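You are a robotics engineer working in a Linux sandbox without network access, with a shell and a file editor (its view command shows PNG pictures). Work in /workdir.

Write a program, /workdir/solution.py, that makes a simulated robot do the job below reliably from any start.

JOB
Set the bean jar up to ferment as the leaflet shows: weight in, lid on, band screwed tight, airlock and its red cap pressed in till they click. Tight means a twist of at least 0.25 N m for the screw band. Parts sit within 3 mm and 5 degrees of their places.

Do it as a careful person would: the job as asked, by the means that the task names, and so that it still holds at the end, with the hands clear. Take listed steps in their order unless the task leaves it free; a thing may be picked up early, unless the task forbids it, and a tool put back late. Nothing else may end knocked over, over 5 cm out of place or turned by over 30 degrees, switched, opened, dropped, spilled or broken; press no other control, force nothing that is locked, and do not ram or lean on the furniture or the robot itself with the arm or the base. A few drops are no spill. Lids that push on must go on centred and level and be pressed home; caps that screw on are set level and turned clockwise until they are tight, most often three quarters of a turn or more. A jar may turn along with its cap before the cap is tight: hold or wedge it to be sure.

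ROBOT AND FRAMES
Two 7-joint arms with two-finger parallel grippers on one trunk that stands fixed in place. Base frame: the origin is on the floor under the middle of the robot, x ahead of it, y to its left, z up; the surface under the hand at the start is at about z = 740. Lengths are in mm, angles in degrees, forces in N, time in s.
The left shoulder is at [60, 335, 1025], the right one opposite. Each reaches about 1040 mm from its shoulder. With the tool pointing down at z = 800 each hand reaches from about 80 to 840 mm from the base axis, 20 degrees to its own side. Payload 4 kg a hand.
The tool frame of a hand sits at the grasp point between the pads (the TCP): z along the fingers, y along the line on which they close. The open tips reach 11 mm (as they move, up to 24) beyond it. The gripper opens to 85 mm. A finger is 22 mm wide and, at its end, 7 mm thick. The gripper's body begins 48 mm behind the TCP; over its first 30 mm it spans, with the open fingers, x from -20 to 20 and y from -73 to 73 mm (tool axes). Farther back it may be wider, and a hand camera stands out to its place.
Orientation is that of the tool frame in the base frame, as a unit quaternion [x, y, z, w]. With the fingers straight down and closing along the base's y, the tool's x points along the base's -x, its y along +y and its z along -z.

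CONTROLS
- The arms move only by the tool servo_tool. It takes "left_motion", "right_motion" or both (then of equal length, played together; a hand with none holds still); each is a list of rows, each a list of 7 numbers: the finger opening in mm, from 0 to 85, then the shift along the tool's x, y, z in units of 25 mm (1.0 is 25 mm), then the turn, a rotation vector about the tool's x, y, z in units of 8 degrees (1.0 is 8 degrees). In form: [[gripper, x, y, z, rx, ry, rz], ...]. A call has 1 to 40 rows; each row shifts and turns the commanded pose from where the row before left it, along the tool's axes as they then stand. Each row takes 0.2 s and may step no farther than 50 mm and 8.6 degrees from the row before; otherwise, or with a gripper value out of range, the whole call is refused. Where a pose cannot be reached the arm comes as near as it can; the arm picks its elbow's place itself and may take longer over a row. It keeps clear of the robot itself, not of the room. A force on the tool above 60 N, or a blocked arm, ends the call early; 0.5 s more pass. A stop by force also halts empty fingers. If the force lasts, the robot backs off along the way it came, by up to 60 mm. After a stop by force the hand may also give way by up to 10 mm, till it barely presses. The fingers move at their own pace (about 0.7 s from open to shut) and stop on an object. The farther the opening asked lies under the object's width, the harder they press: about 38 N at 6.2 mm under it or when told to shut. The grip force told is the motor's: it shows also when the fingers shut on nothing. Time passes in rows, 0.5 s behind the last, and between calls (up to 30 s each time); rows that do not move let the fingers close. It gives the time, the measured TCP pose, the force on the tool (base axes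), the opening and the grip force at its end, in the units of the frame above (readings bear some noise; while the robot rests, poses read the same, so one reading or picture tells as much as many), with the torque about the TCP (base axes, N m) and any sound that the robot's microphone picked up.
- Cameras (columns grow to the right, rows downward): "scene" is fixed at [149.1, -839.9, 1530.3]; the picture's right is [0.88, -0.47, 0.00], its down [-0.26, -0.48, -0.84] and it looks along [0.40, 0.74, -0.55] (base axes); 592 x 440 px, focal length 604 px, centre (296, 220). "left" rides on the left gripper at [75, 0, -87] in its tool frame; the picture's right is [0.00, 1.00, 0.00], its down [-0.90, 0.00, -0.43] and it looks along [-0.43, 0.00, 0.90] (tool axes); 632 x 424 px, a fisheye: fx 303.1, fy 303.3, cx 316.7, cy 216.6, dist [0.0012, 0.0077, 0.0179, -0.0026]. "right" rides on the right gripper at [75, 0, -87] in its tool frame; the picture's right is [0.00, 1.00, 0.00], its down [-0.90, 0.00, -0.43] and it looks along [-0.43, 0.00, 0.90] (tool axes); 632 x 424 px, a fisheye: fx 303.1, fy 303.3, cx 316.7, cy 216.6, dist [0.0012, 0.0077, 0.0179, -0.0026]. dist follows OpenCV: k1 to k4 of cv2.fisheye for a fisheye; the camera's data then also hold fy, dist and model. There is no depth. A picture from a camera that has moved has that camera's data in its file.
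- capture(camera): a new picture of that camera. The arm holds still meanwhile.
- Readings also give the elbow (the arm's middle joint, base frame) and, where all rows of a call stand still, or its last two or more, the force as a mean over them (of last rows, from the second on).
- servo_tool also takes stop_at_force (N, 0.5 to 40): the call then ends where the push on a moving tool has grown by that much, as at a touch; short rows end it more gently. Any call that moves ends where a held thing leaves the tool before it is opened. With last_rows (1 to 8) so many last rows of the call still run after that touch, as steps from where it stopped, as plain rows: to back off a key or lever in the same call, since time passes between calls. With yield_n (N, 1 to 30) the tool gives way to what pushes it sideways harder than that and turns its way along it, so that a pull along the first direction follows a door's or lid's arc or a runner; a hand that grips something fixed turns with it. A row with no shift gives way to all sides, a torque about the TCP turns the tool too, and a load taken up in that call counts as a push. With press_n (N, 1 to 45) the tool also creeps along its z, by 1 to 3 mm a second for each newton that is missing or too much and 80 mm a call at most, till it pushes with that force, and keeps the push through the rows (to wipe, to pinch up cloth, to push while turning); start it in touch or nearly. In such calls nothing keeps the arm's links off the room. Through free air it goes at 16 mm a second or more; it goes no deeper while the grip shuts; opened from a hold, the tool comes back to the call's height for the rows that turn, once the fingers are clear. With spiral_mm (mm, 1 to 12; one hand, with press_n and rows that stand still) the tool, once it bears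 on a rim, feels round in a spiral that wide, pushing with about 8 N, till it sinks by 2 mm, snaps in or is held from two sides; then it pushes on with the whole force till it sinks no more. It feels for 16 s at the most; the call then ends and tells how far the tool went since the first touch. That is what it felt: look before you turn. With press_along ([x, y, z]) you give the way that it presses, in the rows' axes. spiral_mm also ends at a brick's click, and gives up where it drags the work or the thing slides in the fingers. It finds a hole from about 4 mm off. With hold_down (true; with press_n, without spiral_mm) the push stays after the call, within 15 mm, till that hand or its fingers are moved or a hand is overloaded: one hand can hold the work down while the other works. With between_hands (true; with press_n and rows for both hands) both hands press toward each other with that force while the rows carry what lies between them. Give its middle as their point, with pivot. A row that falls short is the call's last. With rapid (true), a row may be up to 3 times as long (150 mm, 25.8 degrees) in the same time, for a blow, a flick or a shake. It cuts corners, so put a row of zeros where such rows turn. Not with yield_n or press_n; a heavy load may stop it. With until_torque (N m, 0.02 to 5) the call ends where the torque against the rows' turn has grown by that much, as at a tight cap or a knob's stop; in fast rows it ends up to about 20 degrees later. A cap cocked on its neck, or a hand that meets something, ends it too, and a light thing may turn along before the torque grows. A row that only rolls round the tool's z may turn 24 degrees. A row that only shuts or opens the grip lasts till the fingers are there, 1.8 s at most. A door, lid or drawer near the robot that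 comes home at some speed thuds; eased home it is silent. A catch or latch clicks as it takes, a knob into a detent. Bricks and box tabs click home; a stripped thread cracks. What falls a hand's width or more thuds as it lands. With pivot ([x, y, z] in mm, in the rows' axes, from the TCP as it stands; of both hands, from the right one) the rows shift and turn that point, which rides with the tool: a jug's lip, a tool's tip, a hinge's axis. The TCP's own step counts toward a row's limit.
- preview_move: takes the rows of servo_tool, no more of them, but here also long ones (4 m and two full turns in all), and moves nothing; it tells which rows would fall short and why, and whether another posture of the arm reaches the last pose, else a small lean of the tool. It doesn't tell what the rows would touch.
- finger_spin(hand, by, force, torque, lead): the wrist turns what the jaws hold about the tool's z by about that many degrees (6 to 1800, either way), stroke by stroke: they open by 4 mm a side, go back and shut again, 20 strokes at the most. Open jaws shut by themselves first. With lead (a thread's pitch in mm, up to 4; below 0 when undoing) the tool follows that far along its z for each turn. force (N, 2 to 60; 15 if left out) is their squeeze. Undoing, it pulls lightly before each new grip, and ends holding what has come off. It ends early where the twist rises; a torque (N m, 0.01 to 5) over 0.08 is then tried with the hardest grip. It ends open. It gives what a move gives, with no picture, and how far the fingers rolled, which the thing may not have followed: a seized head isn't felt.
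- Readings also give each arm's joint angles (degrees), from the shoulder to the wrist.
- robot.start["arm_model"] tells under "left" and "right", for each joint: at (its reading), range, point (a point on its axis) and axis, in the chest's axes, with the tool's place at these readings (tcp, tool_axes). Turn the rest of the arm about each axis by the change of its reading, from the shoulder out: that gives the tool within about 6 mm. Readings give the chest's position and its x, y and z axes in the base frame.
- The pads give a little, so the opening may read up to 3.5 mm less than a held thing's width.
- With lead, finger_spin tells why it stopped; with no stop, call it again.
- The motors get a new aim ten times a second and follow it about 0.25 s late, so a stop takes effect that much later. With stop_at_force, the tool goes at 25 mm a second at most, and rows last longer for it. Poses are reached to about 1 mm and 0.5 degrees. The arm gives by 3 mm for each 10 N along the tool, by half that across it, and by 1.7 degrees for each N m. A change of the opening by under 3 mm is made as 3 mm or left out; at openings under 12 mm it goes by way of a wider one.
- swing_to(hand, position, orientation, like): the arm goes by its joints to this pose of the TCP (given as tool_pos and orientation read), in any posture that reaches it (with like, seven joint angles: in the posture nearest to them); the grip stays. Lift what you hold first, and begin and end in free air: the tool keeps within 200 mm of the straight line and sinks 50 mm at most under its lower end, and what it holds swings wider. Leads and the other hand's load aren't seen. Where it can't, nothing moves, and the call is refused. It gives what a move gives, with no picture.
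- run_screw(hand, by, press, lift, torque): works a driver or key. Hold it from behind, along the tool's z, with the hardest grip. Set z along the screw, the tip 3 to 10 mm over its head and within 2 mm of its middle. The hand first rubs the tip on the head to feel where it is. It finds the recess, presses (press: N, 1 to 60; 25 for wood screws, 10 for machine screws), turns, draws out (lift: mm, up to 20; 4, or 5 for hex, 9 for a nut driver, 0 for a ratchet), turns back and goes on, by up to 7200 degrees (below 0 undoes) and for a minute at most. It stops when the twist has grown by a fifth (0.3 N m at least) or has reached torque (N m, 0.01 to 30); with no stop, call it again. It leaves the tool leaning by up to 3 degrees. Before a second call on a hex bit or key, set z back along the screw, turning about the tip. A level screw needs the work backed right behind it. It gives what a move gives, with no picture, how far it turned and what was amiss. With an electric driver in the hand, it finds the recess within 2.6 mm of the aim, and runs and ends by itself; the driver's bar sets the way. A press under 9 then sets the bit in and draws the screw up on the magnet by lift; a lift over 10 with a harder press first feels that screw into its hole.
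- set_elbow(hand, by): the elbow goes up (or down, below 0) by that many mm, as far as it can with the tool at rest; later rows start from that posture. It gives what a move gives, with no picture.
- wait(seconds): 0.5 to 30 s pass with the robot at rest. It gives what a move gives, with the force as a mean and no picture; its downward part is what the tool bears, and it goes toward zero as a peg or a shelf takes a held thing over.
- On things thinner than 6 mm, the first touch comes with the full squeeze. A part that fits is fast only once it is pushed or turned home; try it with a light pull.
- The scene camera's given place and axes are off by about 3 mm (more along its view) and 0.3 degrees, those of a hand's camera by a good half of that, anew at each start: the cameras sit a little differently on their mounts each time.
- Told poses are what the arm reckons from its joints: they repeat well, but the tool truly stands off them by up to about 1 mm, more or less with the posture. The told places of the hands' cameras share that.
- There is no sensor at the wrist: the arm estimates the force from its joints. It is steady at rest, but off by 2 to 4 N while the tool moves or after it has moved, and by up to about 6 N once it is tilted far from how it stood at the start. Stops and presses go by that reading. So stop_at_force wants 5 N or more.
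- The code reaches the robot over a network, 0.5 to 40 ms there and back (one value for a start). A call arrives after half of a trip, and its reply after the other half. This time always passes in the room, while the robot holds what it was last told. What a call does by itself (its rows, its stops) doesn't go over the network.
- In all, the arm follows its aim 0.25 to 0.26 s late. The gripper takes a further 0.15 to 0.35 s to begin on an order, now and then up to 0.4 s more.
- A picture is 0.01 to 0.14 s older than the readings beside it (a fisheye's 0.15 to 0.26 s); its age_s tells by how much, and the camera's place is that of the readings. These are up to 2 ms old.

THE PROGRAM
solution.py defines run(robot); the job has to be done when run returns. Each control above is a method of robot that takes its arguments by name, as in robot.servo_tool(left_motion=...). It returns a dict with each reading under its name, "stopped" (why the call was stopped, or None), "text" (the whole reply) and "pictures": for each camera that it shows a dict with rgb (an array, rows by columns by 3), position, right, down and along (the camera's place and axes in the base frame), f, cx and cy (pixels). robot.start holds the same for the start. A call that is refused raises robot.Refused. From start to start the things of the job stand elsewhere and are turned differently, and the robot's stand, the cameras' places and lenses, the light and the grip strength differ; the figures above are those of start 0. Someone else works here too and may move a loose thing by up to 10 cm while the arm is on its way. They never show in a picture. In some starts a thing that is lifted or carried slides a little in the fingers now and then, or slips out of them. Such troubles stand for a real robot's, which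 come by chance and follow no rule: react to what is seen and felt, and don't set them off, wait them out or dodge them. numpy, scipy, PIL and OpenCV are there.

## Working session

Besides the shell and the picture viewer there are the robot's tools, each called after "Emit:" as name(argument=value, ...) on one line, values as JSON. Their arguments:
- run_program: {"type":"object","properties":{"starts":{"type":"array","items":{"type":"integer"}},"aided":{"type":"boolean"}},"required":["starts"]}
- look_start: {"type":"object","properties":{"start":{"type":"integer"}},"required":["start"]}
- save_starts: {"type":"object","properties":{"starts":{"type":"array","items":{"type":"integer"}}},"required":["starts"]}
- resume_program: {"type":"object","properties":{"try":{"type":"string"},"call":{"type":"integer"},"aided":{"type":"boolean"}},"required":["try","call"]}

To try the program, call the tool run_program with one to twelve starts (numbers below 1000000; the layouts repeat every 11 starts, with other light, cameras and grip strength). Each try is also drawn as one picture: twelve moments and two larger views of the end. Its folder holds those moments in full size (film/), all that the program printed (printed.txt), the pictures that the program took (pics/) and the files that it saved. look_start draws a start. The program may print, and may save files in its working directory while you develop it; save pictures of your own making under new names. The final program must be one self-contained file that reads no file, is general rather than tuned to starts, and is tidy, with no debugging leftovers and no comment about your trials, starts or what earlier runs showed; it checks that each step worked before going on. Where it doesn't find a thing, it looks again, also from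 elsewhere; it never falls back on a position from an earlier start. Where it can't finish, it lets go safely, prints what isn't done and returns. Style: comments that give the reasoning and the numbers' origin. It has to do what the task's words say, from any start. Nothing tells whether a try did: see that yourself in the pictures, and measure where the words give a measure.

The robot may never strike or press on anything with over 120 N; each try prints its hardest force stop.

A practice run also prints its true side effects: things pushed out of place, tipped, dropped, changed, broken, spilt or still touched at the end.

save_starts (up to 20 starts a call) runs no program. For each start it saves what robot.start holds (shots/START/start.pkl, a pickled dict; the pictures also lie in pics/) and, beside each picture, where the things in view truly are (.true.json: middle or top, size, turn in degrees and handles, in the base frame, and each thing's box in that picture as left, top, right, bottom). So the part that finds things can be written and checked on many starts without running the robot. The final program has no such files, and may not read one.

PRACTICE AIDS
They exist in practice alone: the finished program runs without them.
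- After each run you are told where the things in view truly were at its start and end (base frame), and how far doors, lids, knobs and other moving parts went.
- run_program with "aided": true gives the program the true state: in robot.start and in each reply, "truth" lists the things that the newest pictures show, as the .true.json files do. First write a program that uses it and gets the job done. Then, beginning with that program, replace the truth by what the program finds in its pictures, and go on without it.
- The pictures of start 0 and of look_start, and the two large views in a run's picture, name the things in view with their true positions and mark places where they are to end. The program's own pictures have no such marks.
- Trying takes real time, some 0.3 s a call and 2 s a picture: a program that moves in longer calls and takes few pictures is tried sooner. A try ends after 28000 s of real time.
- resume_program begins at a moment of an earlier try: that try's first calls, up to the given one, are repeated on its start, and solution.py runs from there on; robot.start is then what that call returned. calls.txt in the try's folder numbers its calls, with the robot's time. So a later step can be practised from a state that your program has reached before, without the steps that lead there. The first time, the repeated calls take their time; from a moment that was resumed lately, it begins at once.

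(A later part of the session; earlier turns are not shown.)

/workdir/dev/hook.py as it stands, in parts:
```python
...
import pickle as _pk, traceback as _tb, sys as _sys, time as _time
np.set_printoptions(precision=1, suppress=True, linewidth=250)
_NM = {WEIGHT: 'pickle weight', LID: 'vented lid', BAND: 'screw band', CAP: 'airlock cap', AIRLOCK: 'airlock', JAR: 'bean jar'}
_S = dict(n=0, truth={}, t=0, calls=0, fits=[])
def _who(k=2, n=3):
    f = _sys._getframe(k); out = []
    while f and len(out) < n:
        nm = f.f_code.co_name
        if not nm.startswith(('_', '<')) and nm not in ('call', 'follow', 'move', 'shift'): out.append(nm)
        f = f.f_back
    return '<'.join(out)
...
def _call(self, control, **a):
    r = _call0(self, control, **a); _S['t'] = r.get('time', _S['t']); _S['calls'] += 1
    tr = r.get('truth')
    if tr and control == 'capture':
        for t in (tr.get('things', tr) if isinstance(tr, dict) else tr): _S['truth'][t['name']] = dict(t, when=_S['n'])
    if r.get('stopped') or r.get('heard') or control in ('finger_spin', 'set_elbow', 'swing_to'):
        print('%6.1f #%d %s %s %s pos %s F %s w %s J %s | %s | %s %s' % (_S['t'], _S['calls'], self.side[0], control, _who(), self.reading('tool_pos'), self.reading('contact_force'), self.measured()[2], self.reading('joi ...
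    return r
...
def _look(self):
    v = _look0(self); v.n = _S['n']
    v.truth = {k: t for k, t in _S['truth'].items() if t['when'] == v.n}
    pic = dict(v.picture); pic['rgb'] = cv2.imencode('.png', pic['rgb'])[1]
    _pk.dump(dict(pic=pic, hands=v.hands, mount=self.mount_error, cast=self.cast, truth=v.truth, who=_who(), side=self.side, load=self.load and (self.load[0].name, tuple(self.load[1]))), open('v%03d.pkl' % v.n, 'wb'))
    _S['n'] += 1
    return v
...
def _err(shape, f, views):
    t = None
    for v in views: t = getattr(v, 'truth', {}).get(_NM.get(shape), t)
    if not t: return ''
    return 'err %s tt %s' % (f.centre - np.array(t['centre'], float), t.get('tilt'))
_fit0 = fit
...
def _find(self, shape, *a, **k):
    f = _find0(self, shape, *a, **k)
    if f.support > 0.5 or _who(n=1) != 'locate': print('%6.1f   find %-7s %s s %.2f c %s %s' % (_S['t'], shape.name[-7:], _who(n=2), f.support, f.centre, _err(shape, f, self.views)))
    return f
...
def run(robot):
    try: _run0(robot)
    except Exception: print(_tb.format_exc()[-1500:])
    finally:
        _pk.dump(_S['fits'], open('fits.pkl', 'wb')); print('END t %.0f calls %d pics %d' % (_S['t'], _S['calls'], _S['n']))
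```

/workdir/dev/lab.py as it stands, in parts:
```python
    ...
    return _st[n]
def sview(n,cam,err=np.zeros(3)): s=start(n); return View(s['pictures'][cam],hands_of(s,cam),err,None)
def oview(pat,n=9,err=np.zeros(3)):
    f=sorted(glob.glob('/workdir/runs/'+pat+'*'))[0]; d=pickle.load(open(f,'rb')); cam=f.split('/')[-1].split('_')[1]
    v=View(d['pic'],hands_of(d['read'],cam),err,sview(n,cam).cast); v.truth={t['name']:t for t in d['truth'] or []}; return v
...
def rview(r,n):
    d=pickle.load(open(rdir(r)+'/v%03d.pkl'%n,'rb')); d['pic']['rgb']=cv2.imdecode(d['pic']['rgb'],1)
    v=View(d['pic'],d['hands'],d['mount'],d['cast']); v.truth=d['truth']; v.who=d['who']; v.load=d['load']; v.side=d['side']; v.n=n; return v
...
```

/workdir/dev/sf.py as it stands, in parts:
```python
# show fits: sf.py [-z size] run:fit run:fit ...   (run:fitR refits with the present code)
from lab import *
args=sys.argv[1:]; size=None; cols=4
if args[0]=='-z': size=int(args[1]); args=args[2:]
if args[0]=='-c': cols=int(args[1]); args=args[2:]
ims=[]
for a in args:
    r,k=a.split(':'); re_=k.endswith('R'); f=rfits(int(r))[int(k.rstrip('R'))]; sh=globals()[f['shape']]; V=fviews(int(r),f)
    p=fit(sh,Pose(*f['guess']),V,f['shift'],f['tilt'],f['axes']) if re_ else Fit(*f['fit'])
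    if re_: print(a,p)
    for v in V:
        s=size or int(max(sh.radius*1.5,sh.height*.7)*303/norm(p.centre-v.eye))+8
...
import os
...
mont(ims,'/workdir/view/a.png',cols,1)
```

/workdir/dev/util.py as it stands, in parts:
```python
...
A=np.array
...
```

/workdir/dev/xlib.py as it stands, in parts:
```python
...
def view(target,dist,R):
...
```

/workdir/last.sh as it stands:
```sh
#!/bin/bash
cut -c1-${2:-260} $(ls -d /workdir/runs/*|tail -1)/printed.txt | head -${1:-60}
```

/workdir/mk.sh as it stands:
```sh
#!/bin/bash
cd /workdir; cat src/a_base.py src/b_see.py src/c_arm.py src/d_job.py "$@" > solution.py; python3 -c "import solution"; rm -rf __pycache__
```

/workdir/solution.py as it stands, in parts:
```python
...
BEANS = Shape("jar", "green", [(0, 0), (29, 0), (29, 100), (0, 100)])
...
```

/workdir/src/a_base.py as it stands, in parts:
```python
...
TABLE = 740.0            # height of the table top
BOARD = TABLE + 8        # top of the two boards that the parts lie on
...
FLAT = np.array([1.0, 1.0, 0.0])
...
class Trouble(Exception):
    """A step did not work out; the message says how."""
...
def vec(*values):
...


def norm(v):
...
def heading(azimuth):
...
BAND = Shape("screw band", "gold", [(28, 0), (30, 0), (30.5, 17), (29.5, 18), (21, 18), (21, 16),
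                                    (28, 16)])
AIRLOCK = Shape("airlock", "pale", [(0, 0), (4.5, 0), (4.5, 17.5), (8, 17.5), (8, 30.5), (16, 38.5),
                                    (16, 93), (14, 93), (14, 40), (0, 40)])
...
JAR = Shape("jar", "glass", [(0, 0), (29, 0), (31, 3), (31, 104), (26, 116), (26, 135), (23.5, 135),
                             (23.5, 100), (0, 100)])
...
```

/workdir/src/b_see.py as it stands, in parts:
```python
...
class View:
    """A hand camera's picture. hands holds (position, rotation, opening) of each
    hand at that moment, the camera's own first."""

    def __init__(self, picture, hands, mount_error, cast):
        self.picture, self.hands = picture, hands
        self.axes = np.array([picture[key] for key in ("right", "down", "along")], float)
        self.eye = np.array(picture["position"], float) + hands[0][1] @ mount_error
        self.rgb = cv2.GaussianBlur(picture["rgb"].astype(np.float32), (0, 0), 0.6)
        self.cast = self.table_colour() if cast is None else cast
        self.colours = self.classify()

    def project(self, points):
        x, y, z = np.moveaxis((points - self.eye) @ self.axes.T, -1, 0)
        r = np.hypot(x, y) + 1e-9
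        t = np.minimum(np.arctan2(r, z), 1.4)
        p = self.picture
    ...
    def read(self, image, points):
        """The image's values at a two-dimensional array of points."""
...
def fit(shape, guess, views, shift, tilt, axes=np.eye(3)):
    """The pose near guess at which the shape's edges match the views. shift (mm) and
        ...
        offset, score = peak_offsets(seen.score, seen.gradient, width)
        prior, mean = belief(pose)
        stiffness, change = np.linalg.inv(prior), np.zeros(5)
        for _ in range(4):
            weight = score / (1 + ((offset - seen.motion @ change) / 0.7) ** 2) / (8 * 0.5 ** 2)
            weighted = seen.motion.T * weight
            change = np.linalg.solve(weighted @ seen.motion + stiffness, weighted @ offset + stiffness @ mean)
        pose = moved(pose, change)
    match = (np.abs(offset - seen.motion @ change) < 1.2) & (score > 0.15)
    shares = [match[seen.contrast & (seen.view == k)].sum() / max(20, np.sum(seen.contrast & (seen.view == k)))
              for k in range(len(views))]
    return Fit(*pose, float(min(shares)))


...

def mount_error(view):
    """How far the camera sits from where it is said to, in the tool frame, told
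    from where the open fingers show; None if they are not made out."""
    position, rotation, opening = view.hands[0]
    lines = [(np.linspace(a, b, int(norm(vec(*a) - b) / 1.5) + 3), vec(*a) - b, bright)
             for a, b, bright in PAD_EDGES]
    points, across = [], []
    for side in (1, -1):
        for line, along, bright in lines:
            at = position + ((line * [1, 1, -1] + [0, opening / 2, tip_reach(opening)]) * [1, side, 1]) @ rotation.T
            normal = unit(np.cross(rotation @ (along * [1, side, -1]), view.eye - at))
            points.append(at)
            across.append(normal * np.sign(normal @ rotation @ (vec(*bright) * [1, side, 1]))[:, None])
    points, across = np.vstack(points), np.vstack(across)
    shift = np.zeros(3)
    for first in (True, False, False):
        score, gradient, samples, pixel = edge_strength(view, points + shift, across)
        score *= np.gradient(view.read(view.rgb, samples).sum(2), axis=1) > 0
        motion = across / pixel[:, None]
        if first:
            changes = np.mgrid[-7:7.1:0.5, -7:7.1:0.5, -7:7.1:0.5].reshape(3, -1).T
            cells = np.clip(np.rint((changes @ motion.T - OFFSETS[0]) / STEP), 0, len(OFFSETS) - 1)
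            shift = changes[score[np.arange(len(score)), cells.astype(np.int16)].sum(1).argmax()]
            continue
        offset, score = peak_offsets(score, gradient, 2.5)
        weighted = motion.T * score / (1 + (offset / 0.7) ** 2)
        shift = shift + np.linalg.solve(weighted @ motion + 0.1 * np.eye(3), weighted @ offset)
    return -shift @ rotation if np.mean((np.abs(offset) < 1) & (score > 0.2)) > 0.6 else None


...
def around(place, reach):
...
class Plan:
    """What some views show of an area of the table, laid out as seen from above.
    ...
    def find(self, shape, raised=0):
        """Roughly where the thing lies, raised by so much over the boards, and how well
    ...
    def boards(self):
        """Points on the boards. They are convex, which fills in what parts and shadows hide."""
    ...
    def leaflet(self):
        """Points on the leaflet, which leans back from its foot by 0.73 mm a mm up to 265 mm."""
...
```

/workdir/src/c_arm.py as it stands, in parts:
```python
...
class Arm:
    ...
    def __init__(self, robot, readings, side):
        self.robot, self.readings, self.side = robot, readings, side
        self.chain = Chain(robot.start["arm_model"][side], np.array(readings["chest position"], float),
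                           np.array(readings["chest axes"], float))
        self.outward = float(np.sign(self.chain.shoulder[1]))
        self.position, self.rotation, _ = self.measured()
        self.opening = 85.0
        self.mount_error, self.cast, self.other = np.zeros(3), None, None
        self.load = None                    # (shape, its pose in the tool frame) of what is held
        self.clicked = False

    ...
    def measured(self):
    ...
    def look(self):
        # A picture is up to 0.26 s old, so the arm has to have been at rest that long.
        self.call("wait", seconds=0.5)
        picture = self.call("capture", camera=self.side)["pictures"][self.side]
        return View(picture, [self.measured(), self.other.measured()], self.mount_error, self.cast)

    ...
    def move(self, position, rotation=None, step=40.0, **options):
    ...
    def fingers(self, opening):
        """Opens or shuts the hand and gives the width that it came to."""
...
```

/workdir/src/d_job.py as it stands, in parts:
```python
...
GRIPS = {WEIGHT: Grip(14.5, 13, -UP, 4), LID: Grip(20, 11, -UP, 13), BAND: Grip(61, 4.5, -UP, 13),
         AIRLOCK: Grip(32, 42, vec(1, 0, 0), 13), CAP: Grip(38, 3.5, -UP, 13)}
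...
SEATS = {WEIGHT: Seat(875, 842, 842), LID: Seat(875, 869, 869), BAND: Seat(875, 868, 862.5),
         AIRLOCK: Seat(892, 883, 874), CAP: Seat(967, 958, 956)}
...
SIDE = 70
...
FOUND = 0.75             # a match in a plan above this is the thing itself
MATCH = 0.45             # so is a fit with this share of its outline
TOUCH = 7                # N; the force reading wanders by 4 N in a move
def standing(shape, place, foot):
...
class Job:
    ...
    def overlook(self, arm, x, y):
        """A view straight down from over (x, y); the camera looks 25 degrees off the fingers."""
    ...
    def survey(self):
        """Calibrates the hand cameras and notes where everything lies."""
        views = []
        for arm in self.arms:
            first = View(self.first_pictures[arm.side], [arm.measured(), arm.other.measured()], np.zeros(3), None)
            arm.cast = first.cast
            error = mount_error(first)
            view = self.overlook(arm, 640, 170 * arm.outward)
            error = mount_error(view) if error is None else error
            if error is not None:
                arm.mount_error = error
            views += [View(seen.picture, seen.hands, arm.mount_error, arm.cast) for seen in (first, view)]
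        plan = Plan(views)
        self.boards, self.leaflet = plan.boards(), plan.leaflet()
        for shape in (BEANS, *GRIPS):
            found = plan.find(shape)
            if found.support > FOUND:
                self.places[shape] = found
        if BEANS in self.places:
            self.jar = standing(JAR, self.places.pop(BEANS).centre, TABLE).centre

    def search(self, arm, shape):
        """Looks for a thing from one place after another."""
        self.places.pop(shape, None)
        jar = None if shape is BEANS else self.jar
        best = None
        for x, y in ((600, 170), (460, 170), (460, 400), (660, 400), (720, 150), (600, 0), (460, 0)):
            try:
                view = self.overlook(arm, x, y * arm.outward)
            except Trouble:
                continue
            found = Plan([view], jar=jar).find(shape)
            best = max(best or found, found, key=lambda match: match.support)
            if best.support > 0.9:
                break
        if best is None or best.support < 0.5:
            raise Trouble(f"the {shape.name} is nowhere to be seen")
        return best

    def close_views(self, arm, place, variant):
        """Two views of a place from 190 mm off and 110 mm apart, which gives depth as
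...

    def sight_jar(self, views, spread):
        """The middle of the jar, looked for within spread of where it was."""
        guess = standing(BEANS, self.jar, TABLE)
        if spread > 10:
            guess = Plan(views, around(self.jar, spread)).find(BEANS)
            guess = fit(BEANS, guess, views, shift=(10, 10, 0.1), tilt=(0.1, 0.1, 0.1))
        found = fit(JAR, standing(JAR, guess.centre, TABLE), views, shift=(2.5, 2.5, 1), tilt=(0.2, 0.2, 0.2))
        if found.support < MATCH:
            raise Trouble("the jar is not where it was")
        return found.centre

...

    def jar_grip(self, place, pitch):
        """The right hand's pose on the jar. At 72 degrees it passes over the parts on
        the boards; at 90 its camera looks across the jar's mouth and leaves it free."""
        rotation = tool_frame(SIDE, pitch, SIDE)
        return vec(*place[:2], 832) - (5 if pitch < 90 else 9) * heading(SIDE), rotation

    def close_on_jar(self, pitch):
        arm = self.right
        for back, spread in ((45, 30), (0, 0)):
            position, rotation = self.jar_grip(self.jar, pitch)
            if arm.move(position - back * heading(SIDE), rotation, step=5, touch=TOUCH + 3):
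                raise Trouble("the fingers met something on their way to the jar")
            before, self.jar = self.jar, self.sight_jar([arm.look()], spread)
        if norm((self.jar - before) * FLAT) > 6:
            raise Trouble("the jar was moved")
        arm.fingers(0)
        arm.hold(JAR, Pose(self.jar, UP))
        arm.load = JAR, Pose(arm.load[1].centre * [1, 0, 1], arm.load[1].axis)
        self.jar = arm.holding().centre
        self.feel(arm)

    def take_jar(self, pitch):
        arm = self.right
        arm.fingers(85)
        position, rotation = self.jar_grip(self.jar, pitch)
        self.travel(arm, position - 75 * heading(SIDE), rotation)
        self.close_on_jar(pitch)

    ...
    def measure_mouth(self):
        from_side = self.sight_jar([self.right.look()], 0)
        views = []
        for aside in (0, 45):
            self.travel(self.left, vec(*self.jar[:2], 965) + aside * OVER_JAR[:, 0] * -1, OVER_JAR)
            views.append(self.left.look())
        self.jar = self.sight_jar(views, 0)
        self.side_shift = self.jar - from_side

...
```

View /workdir/view/a.png

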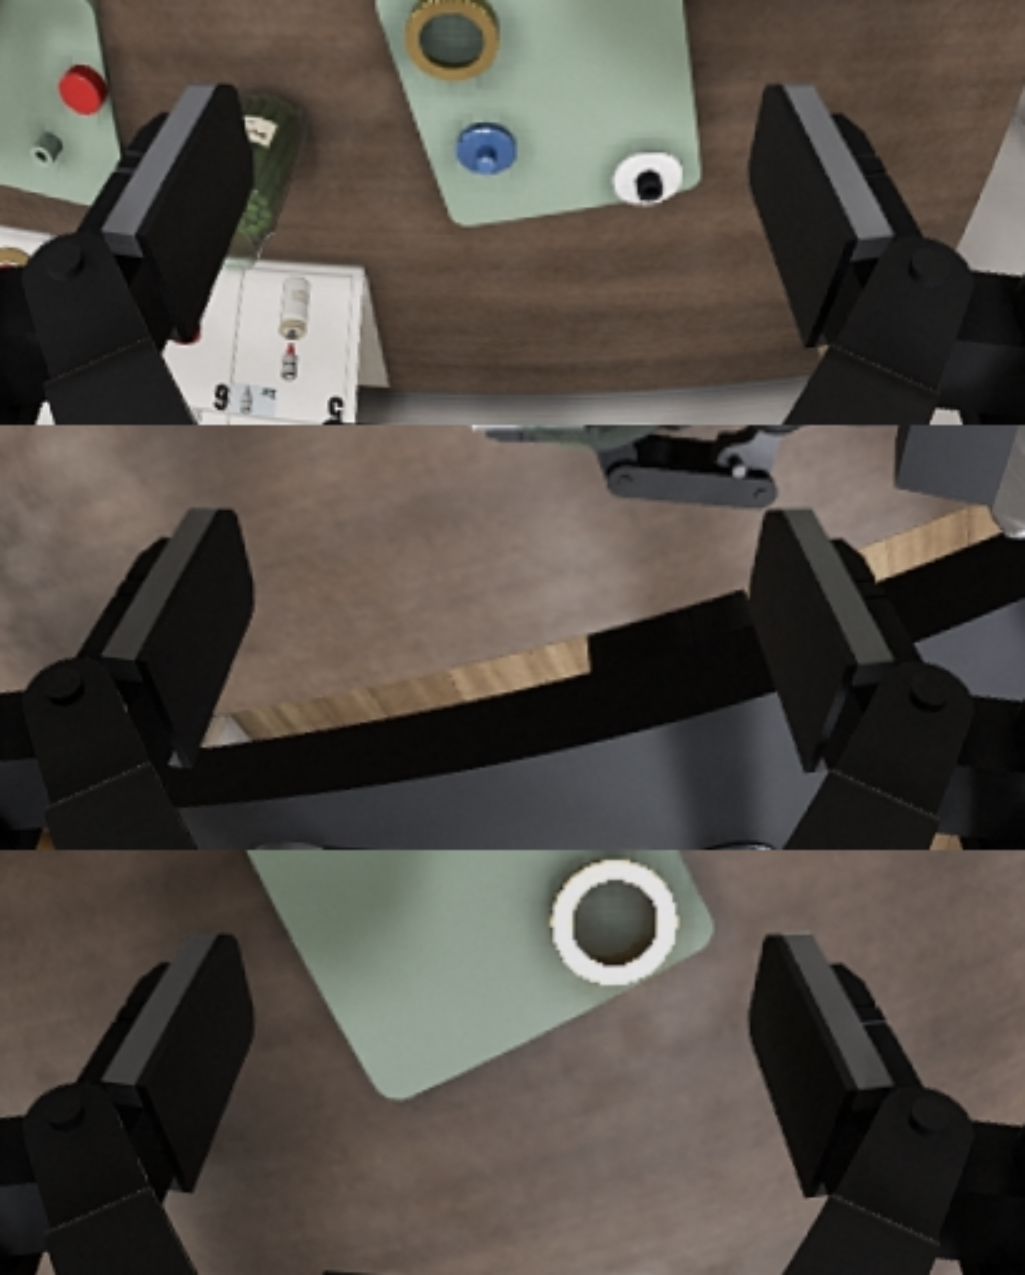

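```bash
cd /workdir/dev; cat > t8.py <<'E'
from lab import *
np.set_printoptions(precision=2,suppress=True)
def rel(v):
    R=v.hands[0][1]; C=v.axes@R; a=np.radians(25.5); N=A([[0,1,0],[-np.cos(a),0,-np.sin(a)],[-np.sin(a),0,np.cos(a)]])
    return np.r_[(A(v.picture['position'])-v.hands[0][0])@R, Rot.from_matrix(C.T@N).as_rotvec(degrees=True)]
X=[];M=[]
for n in range(40):
    for c in ('left','right'):
        v=sview(n,c); X.append(rel(v)); M.append(X[-1][:3]+mount_error(v))
        if n<3: print(n,c,X[-1],M[-1],[round(v.picture[k],1) for k in('f','fy','cx','cy')])
X=A(X);M=A(M); print('told mean',X.mean(0),'sd',X.std(0)); print('fingers mean',M.mean(0),'sd',M.std(0)); print('corr',[round(np.corrcoef(X[:,i],M[:,i])[0,1],2) for i in range(3)])
print(np.round(np.corrcoef(np.c_[X,M].T)[6:,:6],2))
for c in ('left','right'): print('start9',c,rel(sview(9,c)))
for n in range(11):
    v=rview(18,n); r=rel(v); R=v.hands[0][1]; print(n,v.side,r,'base',R@(r[:3]-[75,0,-87]),R@r[3:])
E
python3 t8.py
```

```text
0 left [ 76.33   0.8  -87.35   0.12   0.06  -0.03] [ 75.7   -0.17 -83.9 ] [303.1, 303.3, 316.7, 216.6]
0 right [ 74.6    0.53 -87.4    0.05   0.04  -0.01] [ 74.24  -0.58 -87.31] [303.1, 303.3, 316.7, 216.6]
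1 left [ 74.3    0.05 -87.7    0.1    0.02   0.11] [ 75.16   3.04 -86.54] [303.1, 303.3, 316.7, 216.6]
1 right [ 75.03  -0.43 -87.45   0.1    0.05   0.07] [ 74.25   0.43 -90.64] [303.1, 303.3, 316.7, 216.6]
2 left [ 74.03   0.9  -87.55   0.07   0.05   0.05] [ 73.76   1.41 -84.67] [303.1, 303.3, 316.7, 216.6]
2 right [ 74.73  -0.5  -87.35  -0.01   0.06  -0.  ] [ 74.51  -0.96 -87.42] [303.1, 303.3, 316.7, 216.6]
told mean [ 75.09  -0.1  -87.37   0.01   0.01  -0.  ] sd [0.71 0.77 0.17 0.07 0.06 0.07]
fingers mean [ 75.09   0.26 -87.36] sd [1.16 0.98 1.87]
corr [np.float64(0.03), np.float64(0.06), np.float64(0.0)]
[[ 0.03  0.09  0.07  0.03  0.01 -0.06]
 [-0.1   0.06 -0.01  0.37 -0.08  0.17]
 [ 0.02  0.04  0.   -0.06 -0.1   0.13]]
start9 left [ 76.5    0.8  -87.2    0.02   0.02  -0.04]
start9 right [ 74.6    0.45 -87.1    0.03   0.03  -0.04]
0 left [ 73.64  -0.46 -88.38   0.06   0.08   0.01] base [-1.62  0.94  0.68] [ 0.04 -0.1   0.02]
1 right [ 75.59  -0.2  -86.82  -0.01   0.08   0.02] base [0.53 0.36 0.09] [ 0.02 -0.08 -0.02]
2 right [ 75.59  -0.17 -87.14  -0.04  -0.1   -0.1 ] base [0.41 0.4  0.26] [-0.1   0.06  0.08]
3 right [ 75.57   0.15 -87.04   0.02  -0.1    0.02] base [0.56 0.12 0.16] [-0.03  0.09 -0.01]
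4 right [ 75.06   0.15 -87.09  -0.04  -0.03   0.  ] base [ 0.12 -0.12  0.08] [-0.03  0.   -0.04]
5 right [ 75.3    0.39 -87.19   0.15  -0.08   0.01] base [ 0.34 -0.22  0.35] [-0.05  0.08  0.14]
6 right [ 75.1    0.31 -87.2   -0.12   0.08   0.  ] base [ 0.22 -0.29  0.1 ] [ 0.07 -0.03 -0.12]
7 right [ 74.9    0.83 -87.04   0.33   0.02   0.01] base [ 0.77 -0.32 -0.1 ] [0.02 0.   0.33]
8 right [ 75.5    0.45 -86.63   0.04  -0.11  -0.02] base [0.55 0.19 0.5 ] [-0.11  0.02  0.04]
9 left [ 73.44  -0.18 -87.67   0.05   0.08  -0.05] base [-1.4   0.7   0.67] [ 0.02 -0.09  0.05]
10 left [ 73.28  -0.33 -87.57   0.04   0.09  -0.05] base [-1.5   0.9   0.57] [ 0.   -0.1   0.05]
```

```bash
cd /workdir && python3 - <<'E'
p='src/b_see.py'; s=open(p).read()
s=s.replace('''    hand at that moment, the camera's own first."""

    def __init__(self, picture, hands, mount_error, cast):
        self.picture, self.hands = picture, hands
        self.axes = np.array([picture[key] for key in ("right", "down", "along")], float)
        self.eye = np.array(picture["position"], float) + hands[0][1] @ mount_error
''','''    hand at that moment, the camera's own first. mount is the camera's place in the
    tool frame and cast its colour cast, each None until it has been measured."""

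    def __init__(self, picture, hands, mount, cast):
        self.picture, self.hands = picture, hands
        self.axes = np.array([picture[key] for key in ("right", "down", "along")], float)
        self.eye = np.array(picture["position"], float) if mount is None else hands[0][0] + hands[0][1] @ mount
''')
s=s.replace('''def mount_error(view):
    """How far the camera sits from where it is said to, in the tool frame, told
    from where the open fingers show; None if they are not made out."""''','''def measure_mount(view):
    """The camera's true place in the tool frame, told from where the open fingers
    show; None if they are not made out. The told place may be 4 mm off."""''')
s=s.replace('''    return -shift @ rotation if np.mean((np.abs(offset) < 1) & (score > 0.2)) > 0.6 else None''','''    made_out = np.mean((np.abs(offset) < 1) & (score > 0.2)) > 0.6
    return (view.eye - shift - position) @ rotation if made_out else None''')
open(p,'w').write(s)
p='src/c_arm.py'; s=open(p).read()
s=s.replace("self.mount_error, self.cast, self.other = np.zeros(3), None, None","self.mount = self.cast = self.other = None")
s=s.replace("self.mount_error, self.cast)","self.mount, self.cast)")
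open(p,'w').write(s)
p='src/d_job.py'; s=open(p).read()
a=s.index("        views = []\n        for arm in self.arms:"); b=s.index("    def search(")
s=s[:a]+'''        views = []
        for arm in self.arms:
            first = View(self.first_pictures[arm.side], [arm.measured(), arm.other.measured()], None, None)
            arm.cast = first.cast
            both = [first, self.overlook(arm, 640, 170 * arm.outward)]
            mounts = [mount for mount in map(measure_mount, both) if mount is not None]
            arm.mount = np.mean(mounts, 0) if mounts else None
            views.append(View(both[1].picture, both[1].hands, arm.mount, arm.cast))
        plan = Plan(views)
        self.boards, self.leaflet = plan.boards(), plan.leaflet()
        for shape in GRIPS:
            found = plan.find(shape)
            if found.support > FOUND:
                self.places[shape] = found
        jar = plan.find(JAR)
        self.jar = jar.centre if jar.support > 0.3 else None

'''+s[b:]
s=s.replace("jar = None if shape is BEANS else self.jar","jar = None if shape is JAR else self.jar")
a=s.index("    def sight_jar("); b=s.index("    def jar_grip(")
s=s[:a]+'''    def sight_jar(self, views, spread=0):
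        """The middle of the jar, looked for within spread of where it was. Once the band
        is on, that hides the beans and is itself the plainest mark."""
        shape, foot = (BAND, SEATS[BAND].home) if BAND in self.mounted else (JAR, TABLE)
        place = self.jar
        if spread:
            place = Plan(views, around(place, spread)).find(shape, max(foot - BOARD, 0)).centre
        found = fit(shape, standing(shape, place, foot), views, shift=(2.5, 2.5, 0.7), tilt=(0.2, 0.2, 0.2))
        if found.support < 0.4:
            raise Trouble("the jar is not where it was")
        return standing(JAR, found.centre, TABLE).centre

    def find_jar(self, arm):
        """Finds the jar from above."""
        for variant in range(3):
            if self.jar is None:
                self.jar = self.search(arm, JAR).centre
            views = self.close_views(arm, vec(*self.jar[:2], 967 if AIRLOCK in self.mounted else 875), variant)
            try:
                before, self.jar = self.jar, self.sight_jar(views, 130)
                if norm(self.jar - before) < 30:
                    return
            except Trouble:
                self.jar = None
        raise Trouble("the jar is not made out")

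'''+s[b:]
s=s.replace('''        for back, spread in ((45, 30), (0, 0)):
            position, rotation = self.jar_grip(self.jar, pitch)
            if arm.move(position - back * heading(SIDE), rotation, step=5, touch=TOUCH + 3):
                raise Trouble("the fingers met something on their way to the jar")
            before, self.jar = self.jar, self.sight_jar([arm.look()], spread)
        if norm((self.jar - before) * FLAT) > 6:
            raise Trouble("the jar was moved")
        arm.fingers(0)
''','''        self.jar = self.sight_jar([arm.look()], 130)
        for back in (50, 0):
            position, rotation = self.jar_grip(self.jar, pitch)
            if arm.move(position - back * heading(SIDE), rotation, step=5, touch=TOUCH + 3):
                raise Trouble("the fingers met something on their way to the jar")
            if back:
                self.jar = self.sight_jar([arm.look()])
        arm.fingers(0)
''')
s=s.replace("self.sight_jar([self.right.look()], 0)","self.sight_jar([self.right.look()])").replace("self.sight_jar(views, 0)","self.sight_jar(views)")
s=s.replace("position - 75 * heading(SIDE), rotation)\n        self.close_on_jar","position - 90 * heading(SIDE), rotation)\n        self.close_on_jar")
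open(p,'w').write(s)
p='dev/hook.py'; s=open(p).read()
s=s.replace("mount=self.mount_error","mount=self.mount")
open(p,'w').write(s)
p='dev/lab.py'; s=open(p).read()
s=s.replace("def sview(n,cam,err=np.zeros(3))","def sview(n,cam,err=None)").replace("n=9,err=np.zeros(3)","n=9,err=None")
open(p,'w').write(s)
E
./mk.sh dev/hook.py
```

```text
(no output)
```

Emit:
run_program(starts=[9], aided=true)

```text
start 9: the program ran to its end; ended at 101 s after 67 calls; force stops 0; side effects: ferment jar is still touched; ferment weight is still touched; picture: runs/019_start9/film.png
truly, at the start (base frame, mm): bean jar middle [690.0, -15.0, 807.0], turned -83.0 degrees; pickle weight middle [704.0, 149.0, 761.0], turned -20.0 degrees; vented lid middle [732.0, 269.0, 759.0], turned 105.0 degrees; screw band middle [604.0, 129.0, 757.0], turned -35.0 degrees; airlock middle [575.0, -249.0, 764.0], turned 36.0 degrees; airlock cap middle [662.0, -168.0, 755.0], turned -97.0 degrees; pale green peg board middle [681.0, -252.0, 754.0], turned -97.0 degrees; pale green board middle [664.0, 195.0, 744.0], turned -78.0 degrees
truly, at the end (base frame, mm): bean jar middle [480.0, -39.0, 808.0], turned -83.0 degrees; pickle weight middle [481.0, -40.0, 899.0], turned -20.0 degrees; vented lid middle [732.0, 269.0, 759.0], turned 105.0 degrees; screw band middle [604.0, 129.0, 757.0], turned -35.0 degrees; airlock middle [575.0, -249.0, 764.0], turned 36.0 degrees; airlock cap middle [662.0, -168.0, 755.0], turned -97.0 degrees; pale green peg board middle [681.0, -252.0, 754.0], turned -97.0 degrees; pale green board middle [664.0, 195.0, 744.0], turned -78.0 degrees
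tt 0
  67.5   fit4 jar     sight_jar<close_on_jar<take_jar v[7] s 0.82 c [479.8 -40.  807.3] d [-0.1 -0.2 -0.2] tilt 0.1 err [-1.2  0.   0.3] tt 0
  72.8   fit5 jar     sight_jar<measure_mouth<hold_jar v[8] s 0.59 c [479.3 -40.  807.4] d [-0.6  0.  -0.1] tilt 0.1 err [-0.7 -1.  -0.6] tt 0
  79.7   fit6 jar     sight_jar<measure_mouth<hold_jar v[9, 10] s 0.76 c [480.8 -39.2 807.8] d [0.9 0.9 0.3] tilt 0.0 err [ 0.8 -0.2 -0.2] tt 0
  85.3   find weight  locate<grasp s 0.88 c [700.  147.5 761. ] err [-4.  -1.5  0. ] tt 0
  85.3   find lid     locate<grasp s 1.08 c [730.  272.5 759.5] err [-2.   3.5  0.5] tt 0
  85.3   find peg     locate<grasp s 0.65 c [602.5 112.5 758. ] 
  85.3   fit7 weight  locate<grasp<pick_up v[11, 12] s 0.92 c [704.2 148.5 762.4] d [4.2 1.  1.4] tilt 0.7 err [ 0.2 -0.5  1.4] tt 0
  85.3   grasp weight pos [704.2 148.5 785.3] cam az -20 lean 0 askew 0 open 32 (0.1 s)
  90.4   fit8 weight  grasp<pick_up<stack v[13] s 0.92 c [703.8 148.7 761.4] d [-0.4  0.1  0.4] tilt 0.4 err [-0.2 -0.3  0.4] tt 0
  94.2   fit9 weight  grasp<pick_up<stack v[14] s 0.80 c [703.3 148.7 761.3] d [-0.9  0.2  0.3] tilt 0.2 err [-0.7 -0.3  0.3] tt 0
  97.8   fit10 weight  inspect<grasp<pick_up v[15] s 1.00 c [703.6 148.9 816.1] d [0.1 0.1 0.2] tilt 0.3 err [-0.4 -0.1  0.1] tt 0
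 101.4   fit11 weight  inspect<put_on<stack v[16] s 0.34 c [482.6 -40.4 899.4] d [ 1.1 -0.3  0.1] tilt 0.3 err [ 1.6 -0.4  0.4] tt 0
 101.4   fit12 weight  inspect<put_on<stack v[16] s 0.36 c [482.6 -40.4 899.4] d [ 1.1 -0.4  0.1] tilt 0.3 err [ 1.6 -0.4  0.4] tt 0
 101.4 #67 TROUBLE inspect<put_on<stack: the weight is not made out in the fingers
Traceback (most recent call last):
  File "solution.py", line 1453, in run
    try: _run0(robot)
         ~~~~~^^^^^^^
  File "solution.py", line 1386, in run
    job.stack(shape)
    ~~~~~~~~~^^^^^^^
  File "solution.py", line 1273, in stack
    self.put_on(arm, OVER_JAR, lambda: self.inspect(arm, self.side_view()))
    ~~~~~~~~~~~^^^^^^^^^^^^^^^^^^^^^^^^^^^^^^^^^^^^^^^^^^^^^^^^^^^^^^^^^^^^
  File "solution.py", line 1254, in put_on
    aim()
    ~~~^^
  File "solution.py", line 1273, in <lambda>
    self.put_on(arm, OVER_JAR, lambda: self.inspect(arm, self.side_view()))
                                       ~~~~~~~~~~~~^^^^^^^^^^^^^^^^^^^^^^^
  File "solution.py", line 1107, in inspect
    raise Trouble(f"the {shape.name} is not made out in the fingers")
<run_path>.Trouble: the weight is not made out in the fingers

END t 101 calls 67 pics 17
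```

```bash
cd /workdir; ./last.sh 150 215 | tail -n +7
```

```text
  24.7   find jar     sight_jar<find_jar s 0.91 c [690.  -15.  807.5] err [0.  0.  0.5] tt 0
  24.7   fit0 jar     sight_jar<find_jar<fetch_jar v[2, 3] s 0.84 c [690.5 -15.5 807.8] d [ 0.5 -0.5  0.3] tilt 0.1 err [ 0.5 -0.5  0.8] tt 0
  38.5 #16 r swing_to swing<travel<take_jar pos [ 469.7 -350.9  950.1] F [3.6 2.  0.6] w 85.2 J [-56, 59, -16, 107, 121, -86, -20] |  |  
  42.7   find jar     sight_jar<close_on_jar s 0.74 c [688.  -18.  807.5] err [-2.  -3.   0.5] tt 0
  42.7   fit1 jar     sight_jar<close_on_jar<take_jar v[4] s 0.78 c [689.4 -15.4 807.5] d [1.4 2.6 0. ] tilt 0.1 err [-0.6 -0.4  0.5] tt 0
  46.0   fit2 jar     sight_jar<close_on_jar<take_jar v[5] s 0.80 c [689.6 -15.4 807.2] d [ 0.2  0.  -0.3] tilt 0.1 err [-0.4 -0.4  0.2] tt 0
  58.4 #27 r servo_tool carry_jar<fetch_jar<run pos [478.9 -44.3 831.8] F [ 1.5  0.9 -2.6] w 61.2 J [-18, 64, -25, 128, 66, -54, 18] | stopped in row 8 (right hand): the force on the tool changed by as much as was a
  63.9   find jar     sight_jar<close_on_jar s 0.25 c [480.5 -40.1 807.5] err [-0.5 -0.1  0.5] tt 0
  63.9   fit3 jar     sight_jar<close_on_jar<take_jar v[6] s 0.82 c [479.9 -39.7 807.5] d [-0.6  0.4 -0. ] tilt 0.0 err [-1.1  0.3  0.5] tt 0
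  67.5   fit4 jar     sight_jar<close_on_jar<take_jar v[7] s 0.82 c [479.8 -40.  807.3] d [-0.1 -0.2 -0.2] tilt 0.1 err [-1.2  0.   0.3] tt 0
  72.8   fit5 jar     sight_jar<measure_mouth<hold_jar v[8] s 0.59 c [479.3 -40.  807.4] d [-0.6  0.  -0.1] tilt 0.1 err [-0.7 -1.  -0.6] tt 0
  79.7   fit6 jar     sight_jar<measure_mouth<hold_jar v[9, 10] s 0.76 c [480.8 -39.2 807.8] d [0.9 0.9 0.3] tilt 0.0 err [ 0.8 -0.2 -0.2] tt 0
  85.3   find weight  locate<grasp s 0.88 c [700.  147.5 761. ] err [-4.  -1.5  0. ] tt 0
  85.3   find lid     locate<grasp s 1.08 c [730.  272.5 759.5] err [-2.   3.5  0.5] tt 0
  85.3   find peg     locate<grasp s 0.65 c [602.5 112.5 758. ] 
  85.3   fit7 weight  locate<grasp<pick_up v[11, 12] s 0.92 c [704.2 148.5 762.4] d [4.2 1.  1.4] tilt 0.7 err [ 0.2 -0.5  1.4] tt 0
  85.3   grasp weight pos [704.2 148.5 785.3] cam az -20 lean 0 askew 0 open 32 (0.1 s)
  90.4   fit8 weight  grasp<pick_up<stack v[13] s 0.92 c [703.8 148.7 761.4] d [-0.4  0.1  0.4] tilt 0.4 err [-0.2 -0.3  0.4] tt 0
  94.2   fit9 weight  grasp<pick_up<stack v[14] s 0.80 c [703.3 148.7 761.3] d [-0.9  0.2  0.3] tilt 0.2 err [-0.7 -0.3  0.3] tt 0
  97.8   fit10 weight  inspect<grasp<pick_up v[15] s 1.00 c [703.6 148.9 816.1] d [0.1 0.1 0.2] tilt 0.3 err [-0.4 -0.1  0.1] tt 0
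 101.4   fit11 weight  inspect<put_on<stack v[16] s 0.34 c [482.6 -40.4 899.4] d [ 1.1 -0.3  0.1] tilt 0.3 err [ 1.6 -0.4  0.4] tt 0
 101.4   fit12 weight  inspect<put_on<stack v[16] s 0.36 c [482.6 -40.4 899.4] d [ 1.1 -0.4  0.1] tilt 0.3 err [ 1.6 -0.4  0.4] tt 0
 101.4 #67 TROUBLE inspect<put_on<stack: the weight is not made out in the fingers
Traceback (most recent call last):
  File "solution.py", line 1453, in run
    try: _run0(robot)
         ~~~~~^^^^^^^
  File "solution.py", line 1386, in run
    job.stack(shape)
    ~~~~~~~~~^^^^^^^
  File "solution.py", line 1273, in stack
    self.put_on(arm, OVER_JAR, lambda: self.inspect(arm, self.side_view()))
    ~~~~~~~~~~~^^^^^^^^^^^^^^^^^^^^^^^^^^^^^^^^^^^^^^^^^^^^^^^^^^^^^^^^^^^^
  File "solution.py", line 1254, in put_on
    aim()
    ~~~^^
  File "solution.py", line 1273, in <lambda>
    self.put_on(arm, OVER_JAR, lambda: self.inspect(arm, self.side_view()))
                                       ~~~~~~~~~~~~^^^^^^^^^^^^^^^^^^^^^^^
  File "solution.py", line 1107, in inspect
    raise Trouble(f"the {shape.name} is not made out in the fingers")
<run_path>.Trouble: the weight is not made out in the fingers

END t 101 calls 67 pics 17
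```

```bash
cd /workdir; python3 - <<'E'
p='dev/hook.py'; s=open(p).read()
s=s.replace("except Exception: print(_tb.format_exc()[-1500:])","except Trouble: pass\n    except Exception: print('CRASH', _tb.format_exc()[-1200:])")
s=s.replace("def _who(k=2, n=3):","def _who(k=2, n=2):").replace("(r.get('stopped') or '')[:90]","(r.get('stopped') or '').replace('the force on the tool changed by as much as was asked', 'TOUCH')[:60]")
s=s.replace("return 'err %s tt %s' % (f.centre - np.array(t['centre'], float), t.get('tilt'))","return 'err %s' % (f.centre - np.array(t['centre'], float)) + (' tt %s' % t['tilt'] if t.get('tilt') not in (0, 90) else '')")
s=s.replace("np.set_printoptions(precision=1, suppress=True, linewidth=250)","np.set_printoptions(linewidth=250, formatter={'float_kind': lambda x: '%.1f' % x})")
s=s.replace(" or control in ('finger_spin', 'set_elbow', 'swing_to')"," or control in ('finger_spin', 'set_elbow')")
s=s.replace("if f.support > 0.5 or _who(n=1) != 'locate'","if f.support > 0.6 or _who(n=1) != 'locate'")
open(p,'w').write(s)
E
cd dev; python3 sf.py 19:7 19:10 19:11
```

```text
(no output)
```

View /workdir/view/a.png

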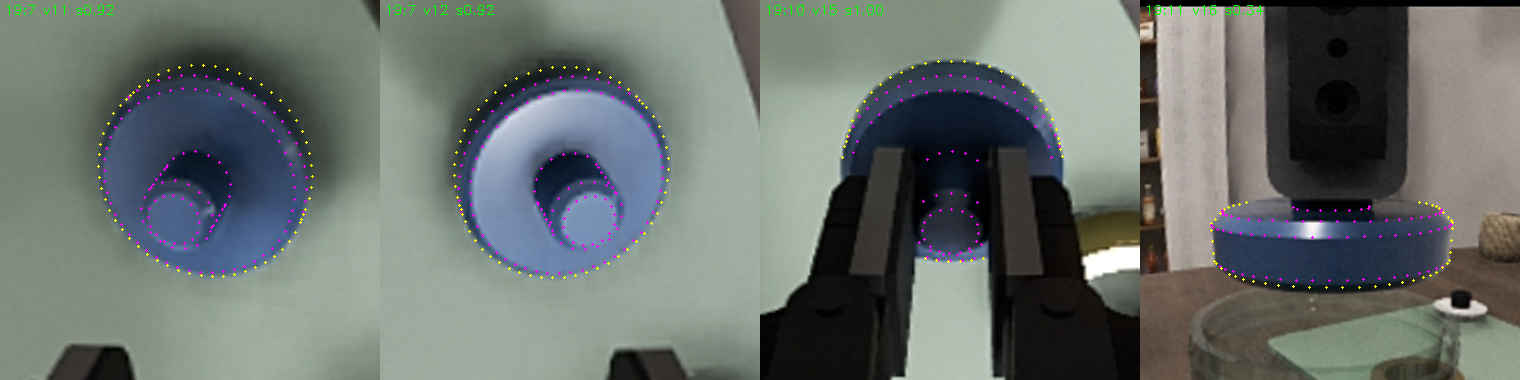

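```bash
cd /workdir && python3 - <<'E'
p='src/b_see.py'; s=open(p).read()
s=s.replace("match = (np.abs(offset - seen.motion @ change) < 1.2) & (score > 0.15)","""# An edge is found if it lies within 1.2 pixels or 0.6 mm, which the outlines are good to.
    near = np.maximum(1.2, 0.6 * np.linalg.norm(seen.motion[:, :3], axis=1))
    match = (np.abs(offset - seen.motion @ change) < near) & (score > 0.15)""")
open(p,'w').write(s)
E
sed -i 's/^MATCH = 0.45 /MATCH = 0.25 /' src/d_job.py; ./mk.sh dev/hook.py
```

```text
(no output)
```

Emit:
run_program(starts=[9], aided=true)

```text
start 9: the program ran to its end; ended at 205 s after 171 calls; force stops 0; side effects: ferment jar is still touched; ferment band is still touched; picture: runs/020_start9/film.png
truly, at the start (base frame, mm): bean jar middle [690.0, -15.0, 807.0], turned -83.0 degrees; pickle weight middle [704.0, 149.0, 761.0], turned -20.0 degrees; vented lid middle [732.0, 269.0, 759.0], turned 105.0 degrees; screw band middle [604.0, 129.0, 757.0], turned -35.0 degrees; airlock middle [575.0, -249.0, 764.0], turned 36.0 degrees; airlock cap middle [662.0, -168.0, 755.0], turned -97.0 degrees; pale green peg board middle [681.0, -252.0, 754.0], turned -97.0 degrees; pale green board middle [664.0, 195.0, 744.0], turned -78.0 degrees
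truly, at the end (base frame, mm): bean jar middle [483.0, -37.0, 809.0], turned -76.0 degrees; pickle weight middle [471.0, -68.0, 843.0], turned -21.0 degrees; vented lid middle [465.0, -83.0, 862.0], turned 116.0 degrees; screw band middle [484.0, -40.0, 895.0], turned -34.0 degrees; airlock middle [575.0, -249.0, 764.0], turned 36.0 degrees; airlock cap middle [662.0, -168.0, 755.0], turned -97.0 degrees; pale green peg board middle [681.0, -252.0, 754.0], turned -97.0 degrees; pale green board middle [664.0, 195.0, 744.0], turned -78.0 degrees
2] s 0.96 c [606.0 128.8 812.6] d [-0.0 -0.0 0.4] tilt 0.7 err [1.0 -0.2 1.6]
 171.3   fit23 ew band inspect<put_on v[33] s 0.44 c [480.5 -38.5 891.5] d [-1.0 0.3 -3.0] tilt 0.3 err [0.5 0.5 -1.5]
 173.1   fit24 ew band inspect<put_on v[34] s 0.49 c [482.4 -39.7 893.8] d [0.5 -0.1 0.4] tilt 0.9 err [0.4 0.3 -1.2]
 175.4 #136 l servo_tool put_on<stack pos [481.5 -39.9 906.6] F [-0.5 0.4 0.6] w 60.8 J [34, 41, -13, 74, 10, 65, -28] | stopped in row 5 (left hand): TOUCH; the commanded pose now  |  
 177.1   fit25 ew band inspect<put_on v[35] s 0.70 c [480.5 -40.3 894.8] d [-0.0 0.1 0.6] tilt 1.1 err [0.5 -0.3 -0.2] tt 1
 179.5 #141 l servo_tool put_on<stack pos [481.4 -39.6 905.1] F [0.6 0.2 -0.4] w 60.8 J [34, 42, -13, 73, 9, 67, -28] | stopped in row 6 (left hand): TOUCH; the commanded pose now  |  
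 181.2   fit26 ew band inspect<put_on v[36] s 0.89 c [482.6 -39.9 893.8] d [0.1 -0.0 -0.0] tilt 0.2 err [0.6 0.1 -0.2]
 183.9 #146 l servo_tool put_on<stack pos [482.6 -37.4 903.1] F [1.9 1.5 -1.2] w 60.8 J [34, 42, -13, 73, 9, 66, -28] | stopped in row 7 (left hand): TOUCH; the commanded pose now  |  
 185.8   fit27 ew band inspect<put_on v[37] s 1.00 c [482.2 -38.0 893.9] d [-0.2 0.1 0.3] tilt 0.6 err [0.2 -0.0 -0.1]
 187.6   fit28 ew band inspect<put_on v[38] s 0.98 c [481.8 -41.7 894.3] d [0.3 0.1 -0.1] tilt 0.3 err [0.8 0.3 -0.7]
 190.6 #154 l servo_tool put_on<stack pos [480.7 -41.1 898.1] F [0.3 -0.6 1.4] w 60.8 J [35, 42, -13, 74, 9, 65, -28] | stopped in row 8 (left hand): TOUCH; the commanded pose now  |  
 192.7   fit29 ew band inspect<put_on v[39] s 0.98 c [481.2 -40.2 895.3] d [-0.5 0.2 1.4] tilt 0.9 err [0.2 -0.2 0.3] tt 2
 194.5   fit30 ew band inspect<put_on v[40] s 0.98 c [480.0 -39.8 894.0] d [0.3 -0.0 -0.4] tilt 0.5 err [1.0 0.2 0.0] tt 1
 197.7 #162 l servo_tool put_on<stack pos [479.2 -39.1 898.9] F [-0.4 -0.8 0.8] w 60.8 J [34, 41, -13, 75, 9, 64, -28] | stopped in row 9 (left hand): TOUCH; the commanded pose now  |  
 199.6   fit31 ew band inspect<put_on v[41] s 1.00 c [480.1 -39.0 893.2] d [-0.2 0.2 0.1] tilt 1.3 err [0.1 -0.0 0.2] tt 2
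 201.4   fit32 ew band inspect<put_on v[42] s 1.00 c [483.6 -39.7 894.2] d [0.2 0.0 0.1] tilt 0.1 err [0.6 0.3 0.2] tt 1
 204.4 #170 l servo_tool put_on<stack pos [483.3 -41.7 898.6] F [0.2 0.8 0.7] w 60.8 J [35, 43, -12, 71, 9, 68, -27] | stopped in row 9 (left hand): TOUCH; the commanded pose now  |  
 205.4 #171 TROUBLE put_on<stack: the screw band does not go into its place
END t 205 calls 171 pics 43
```

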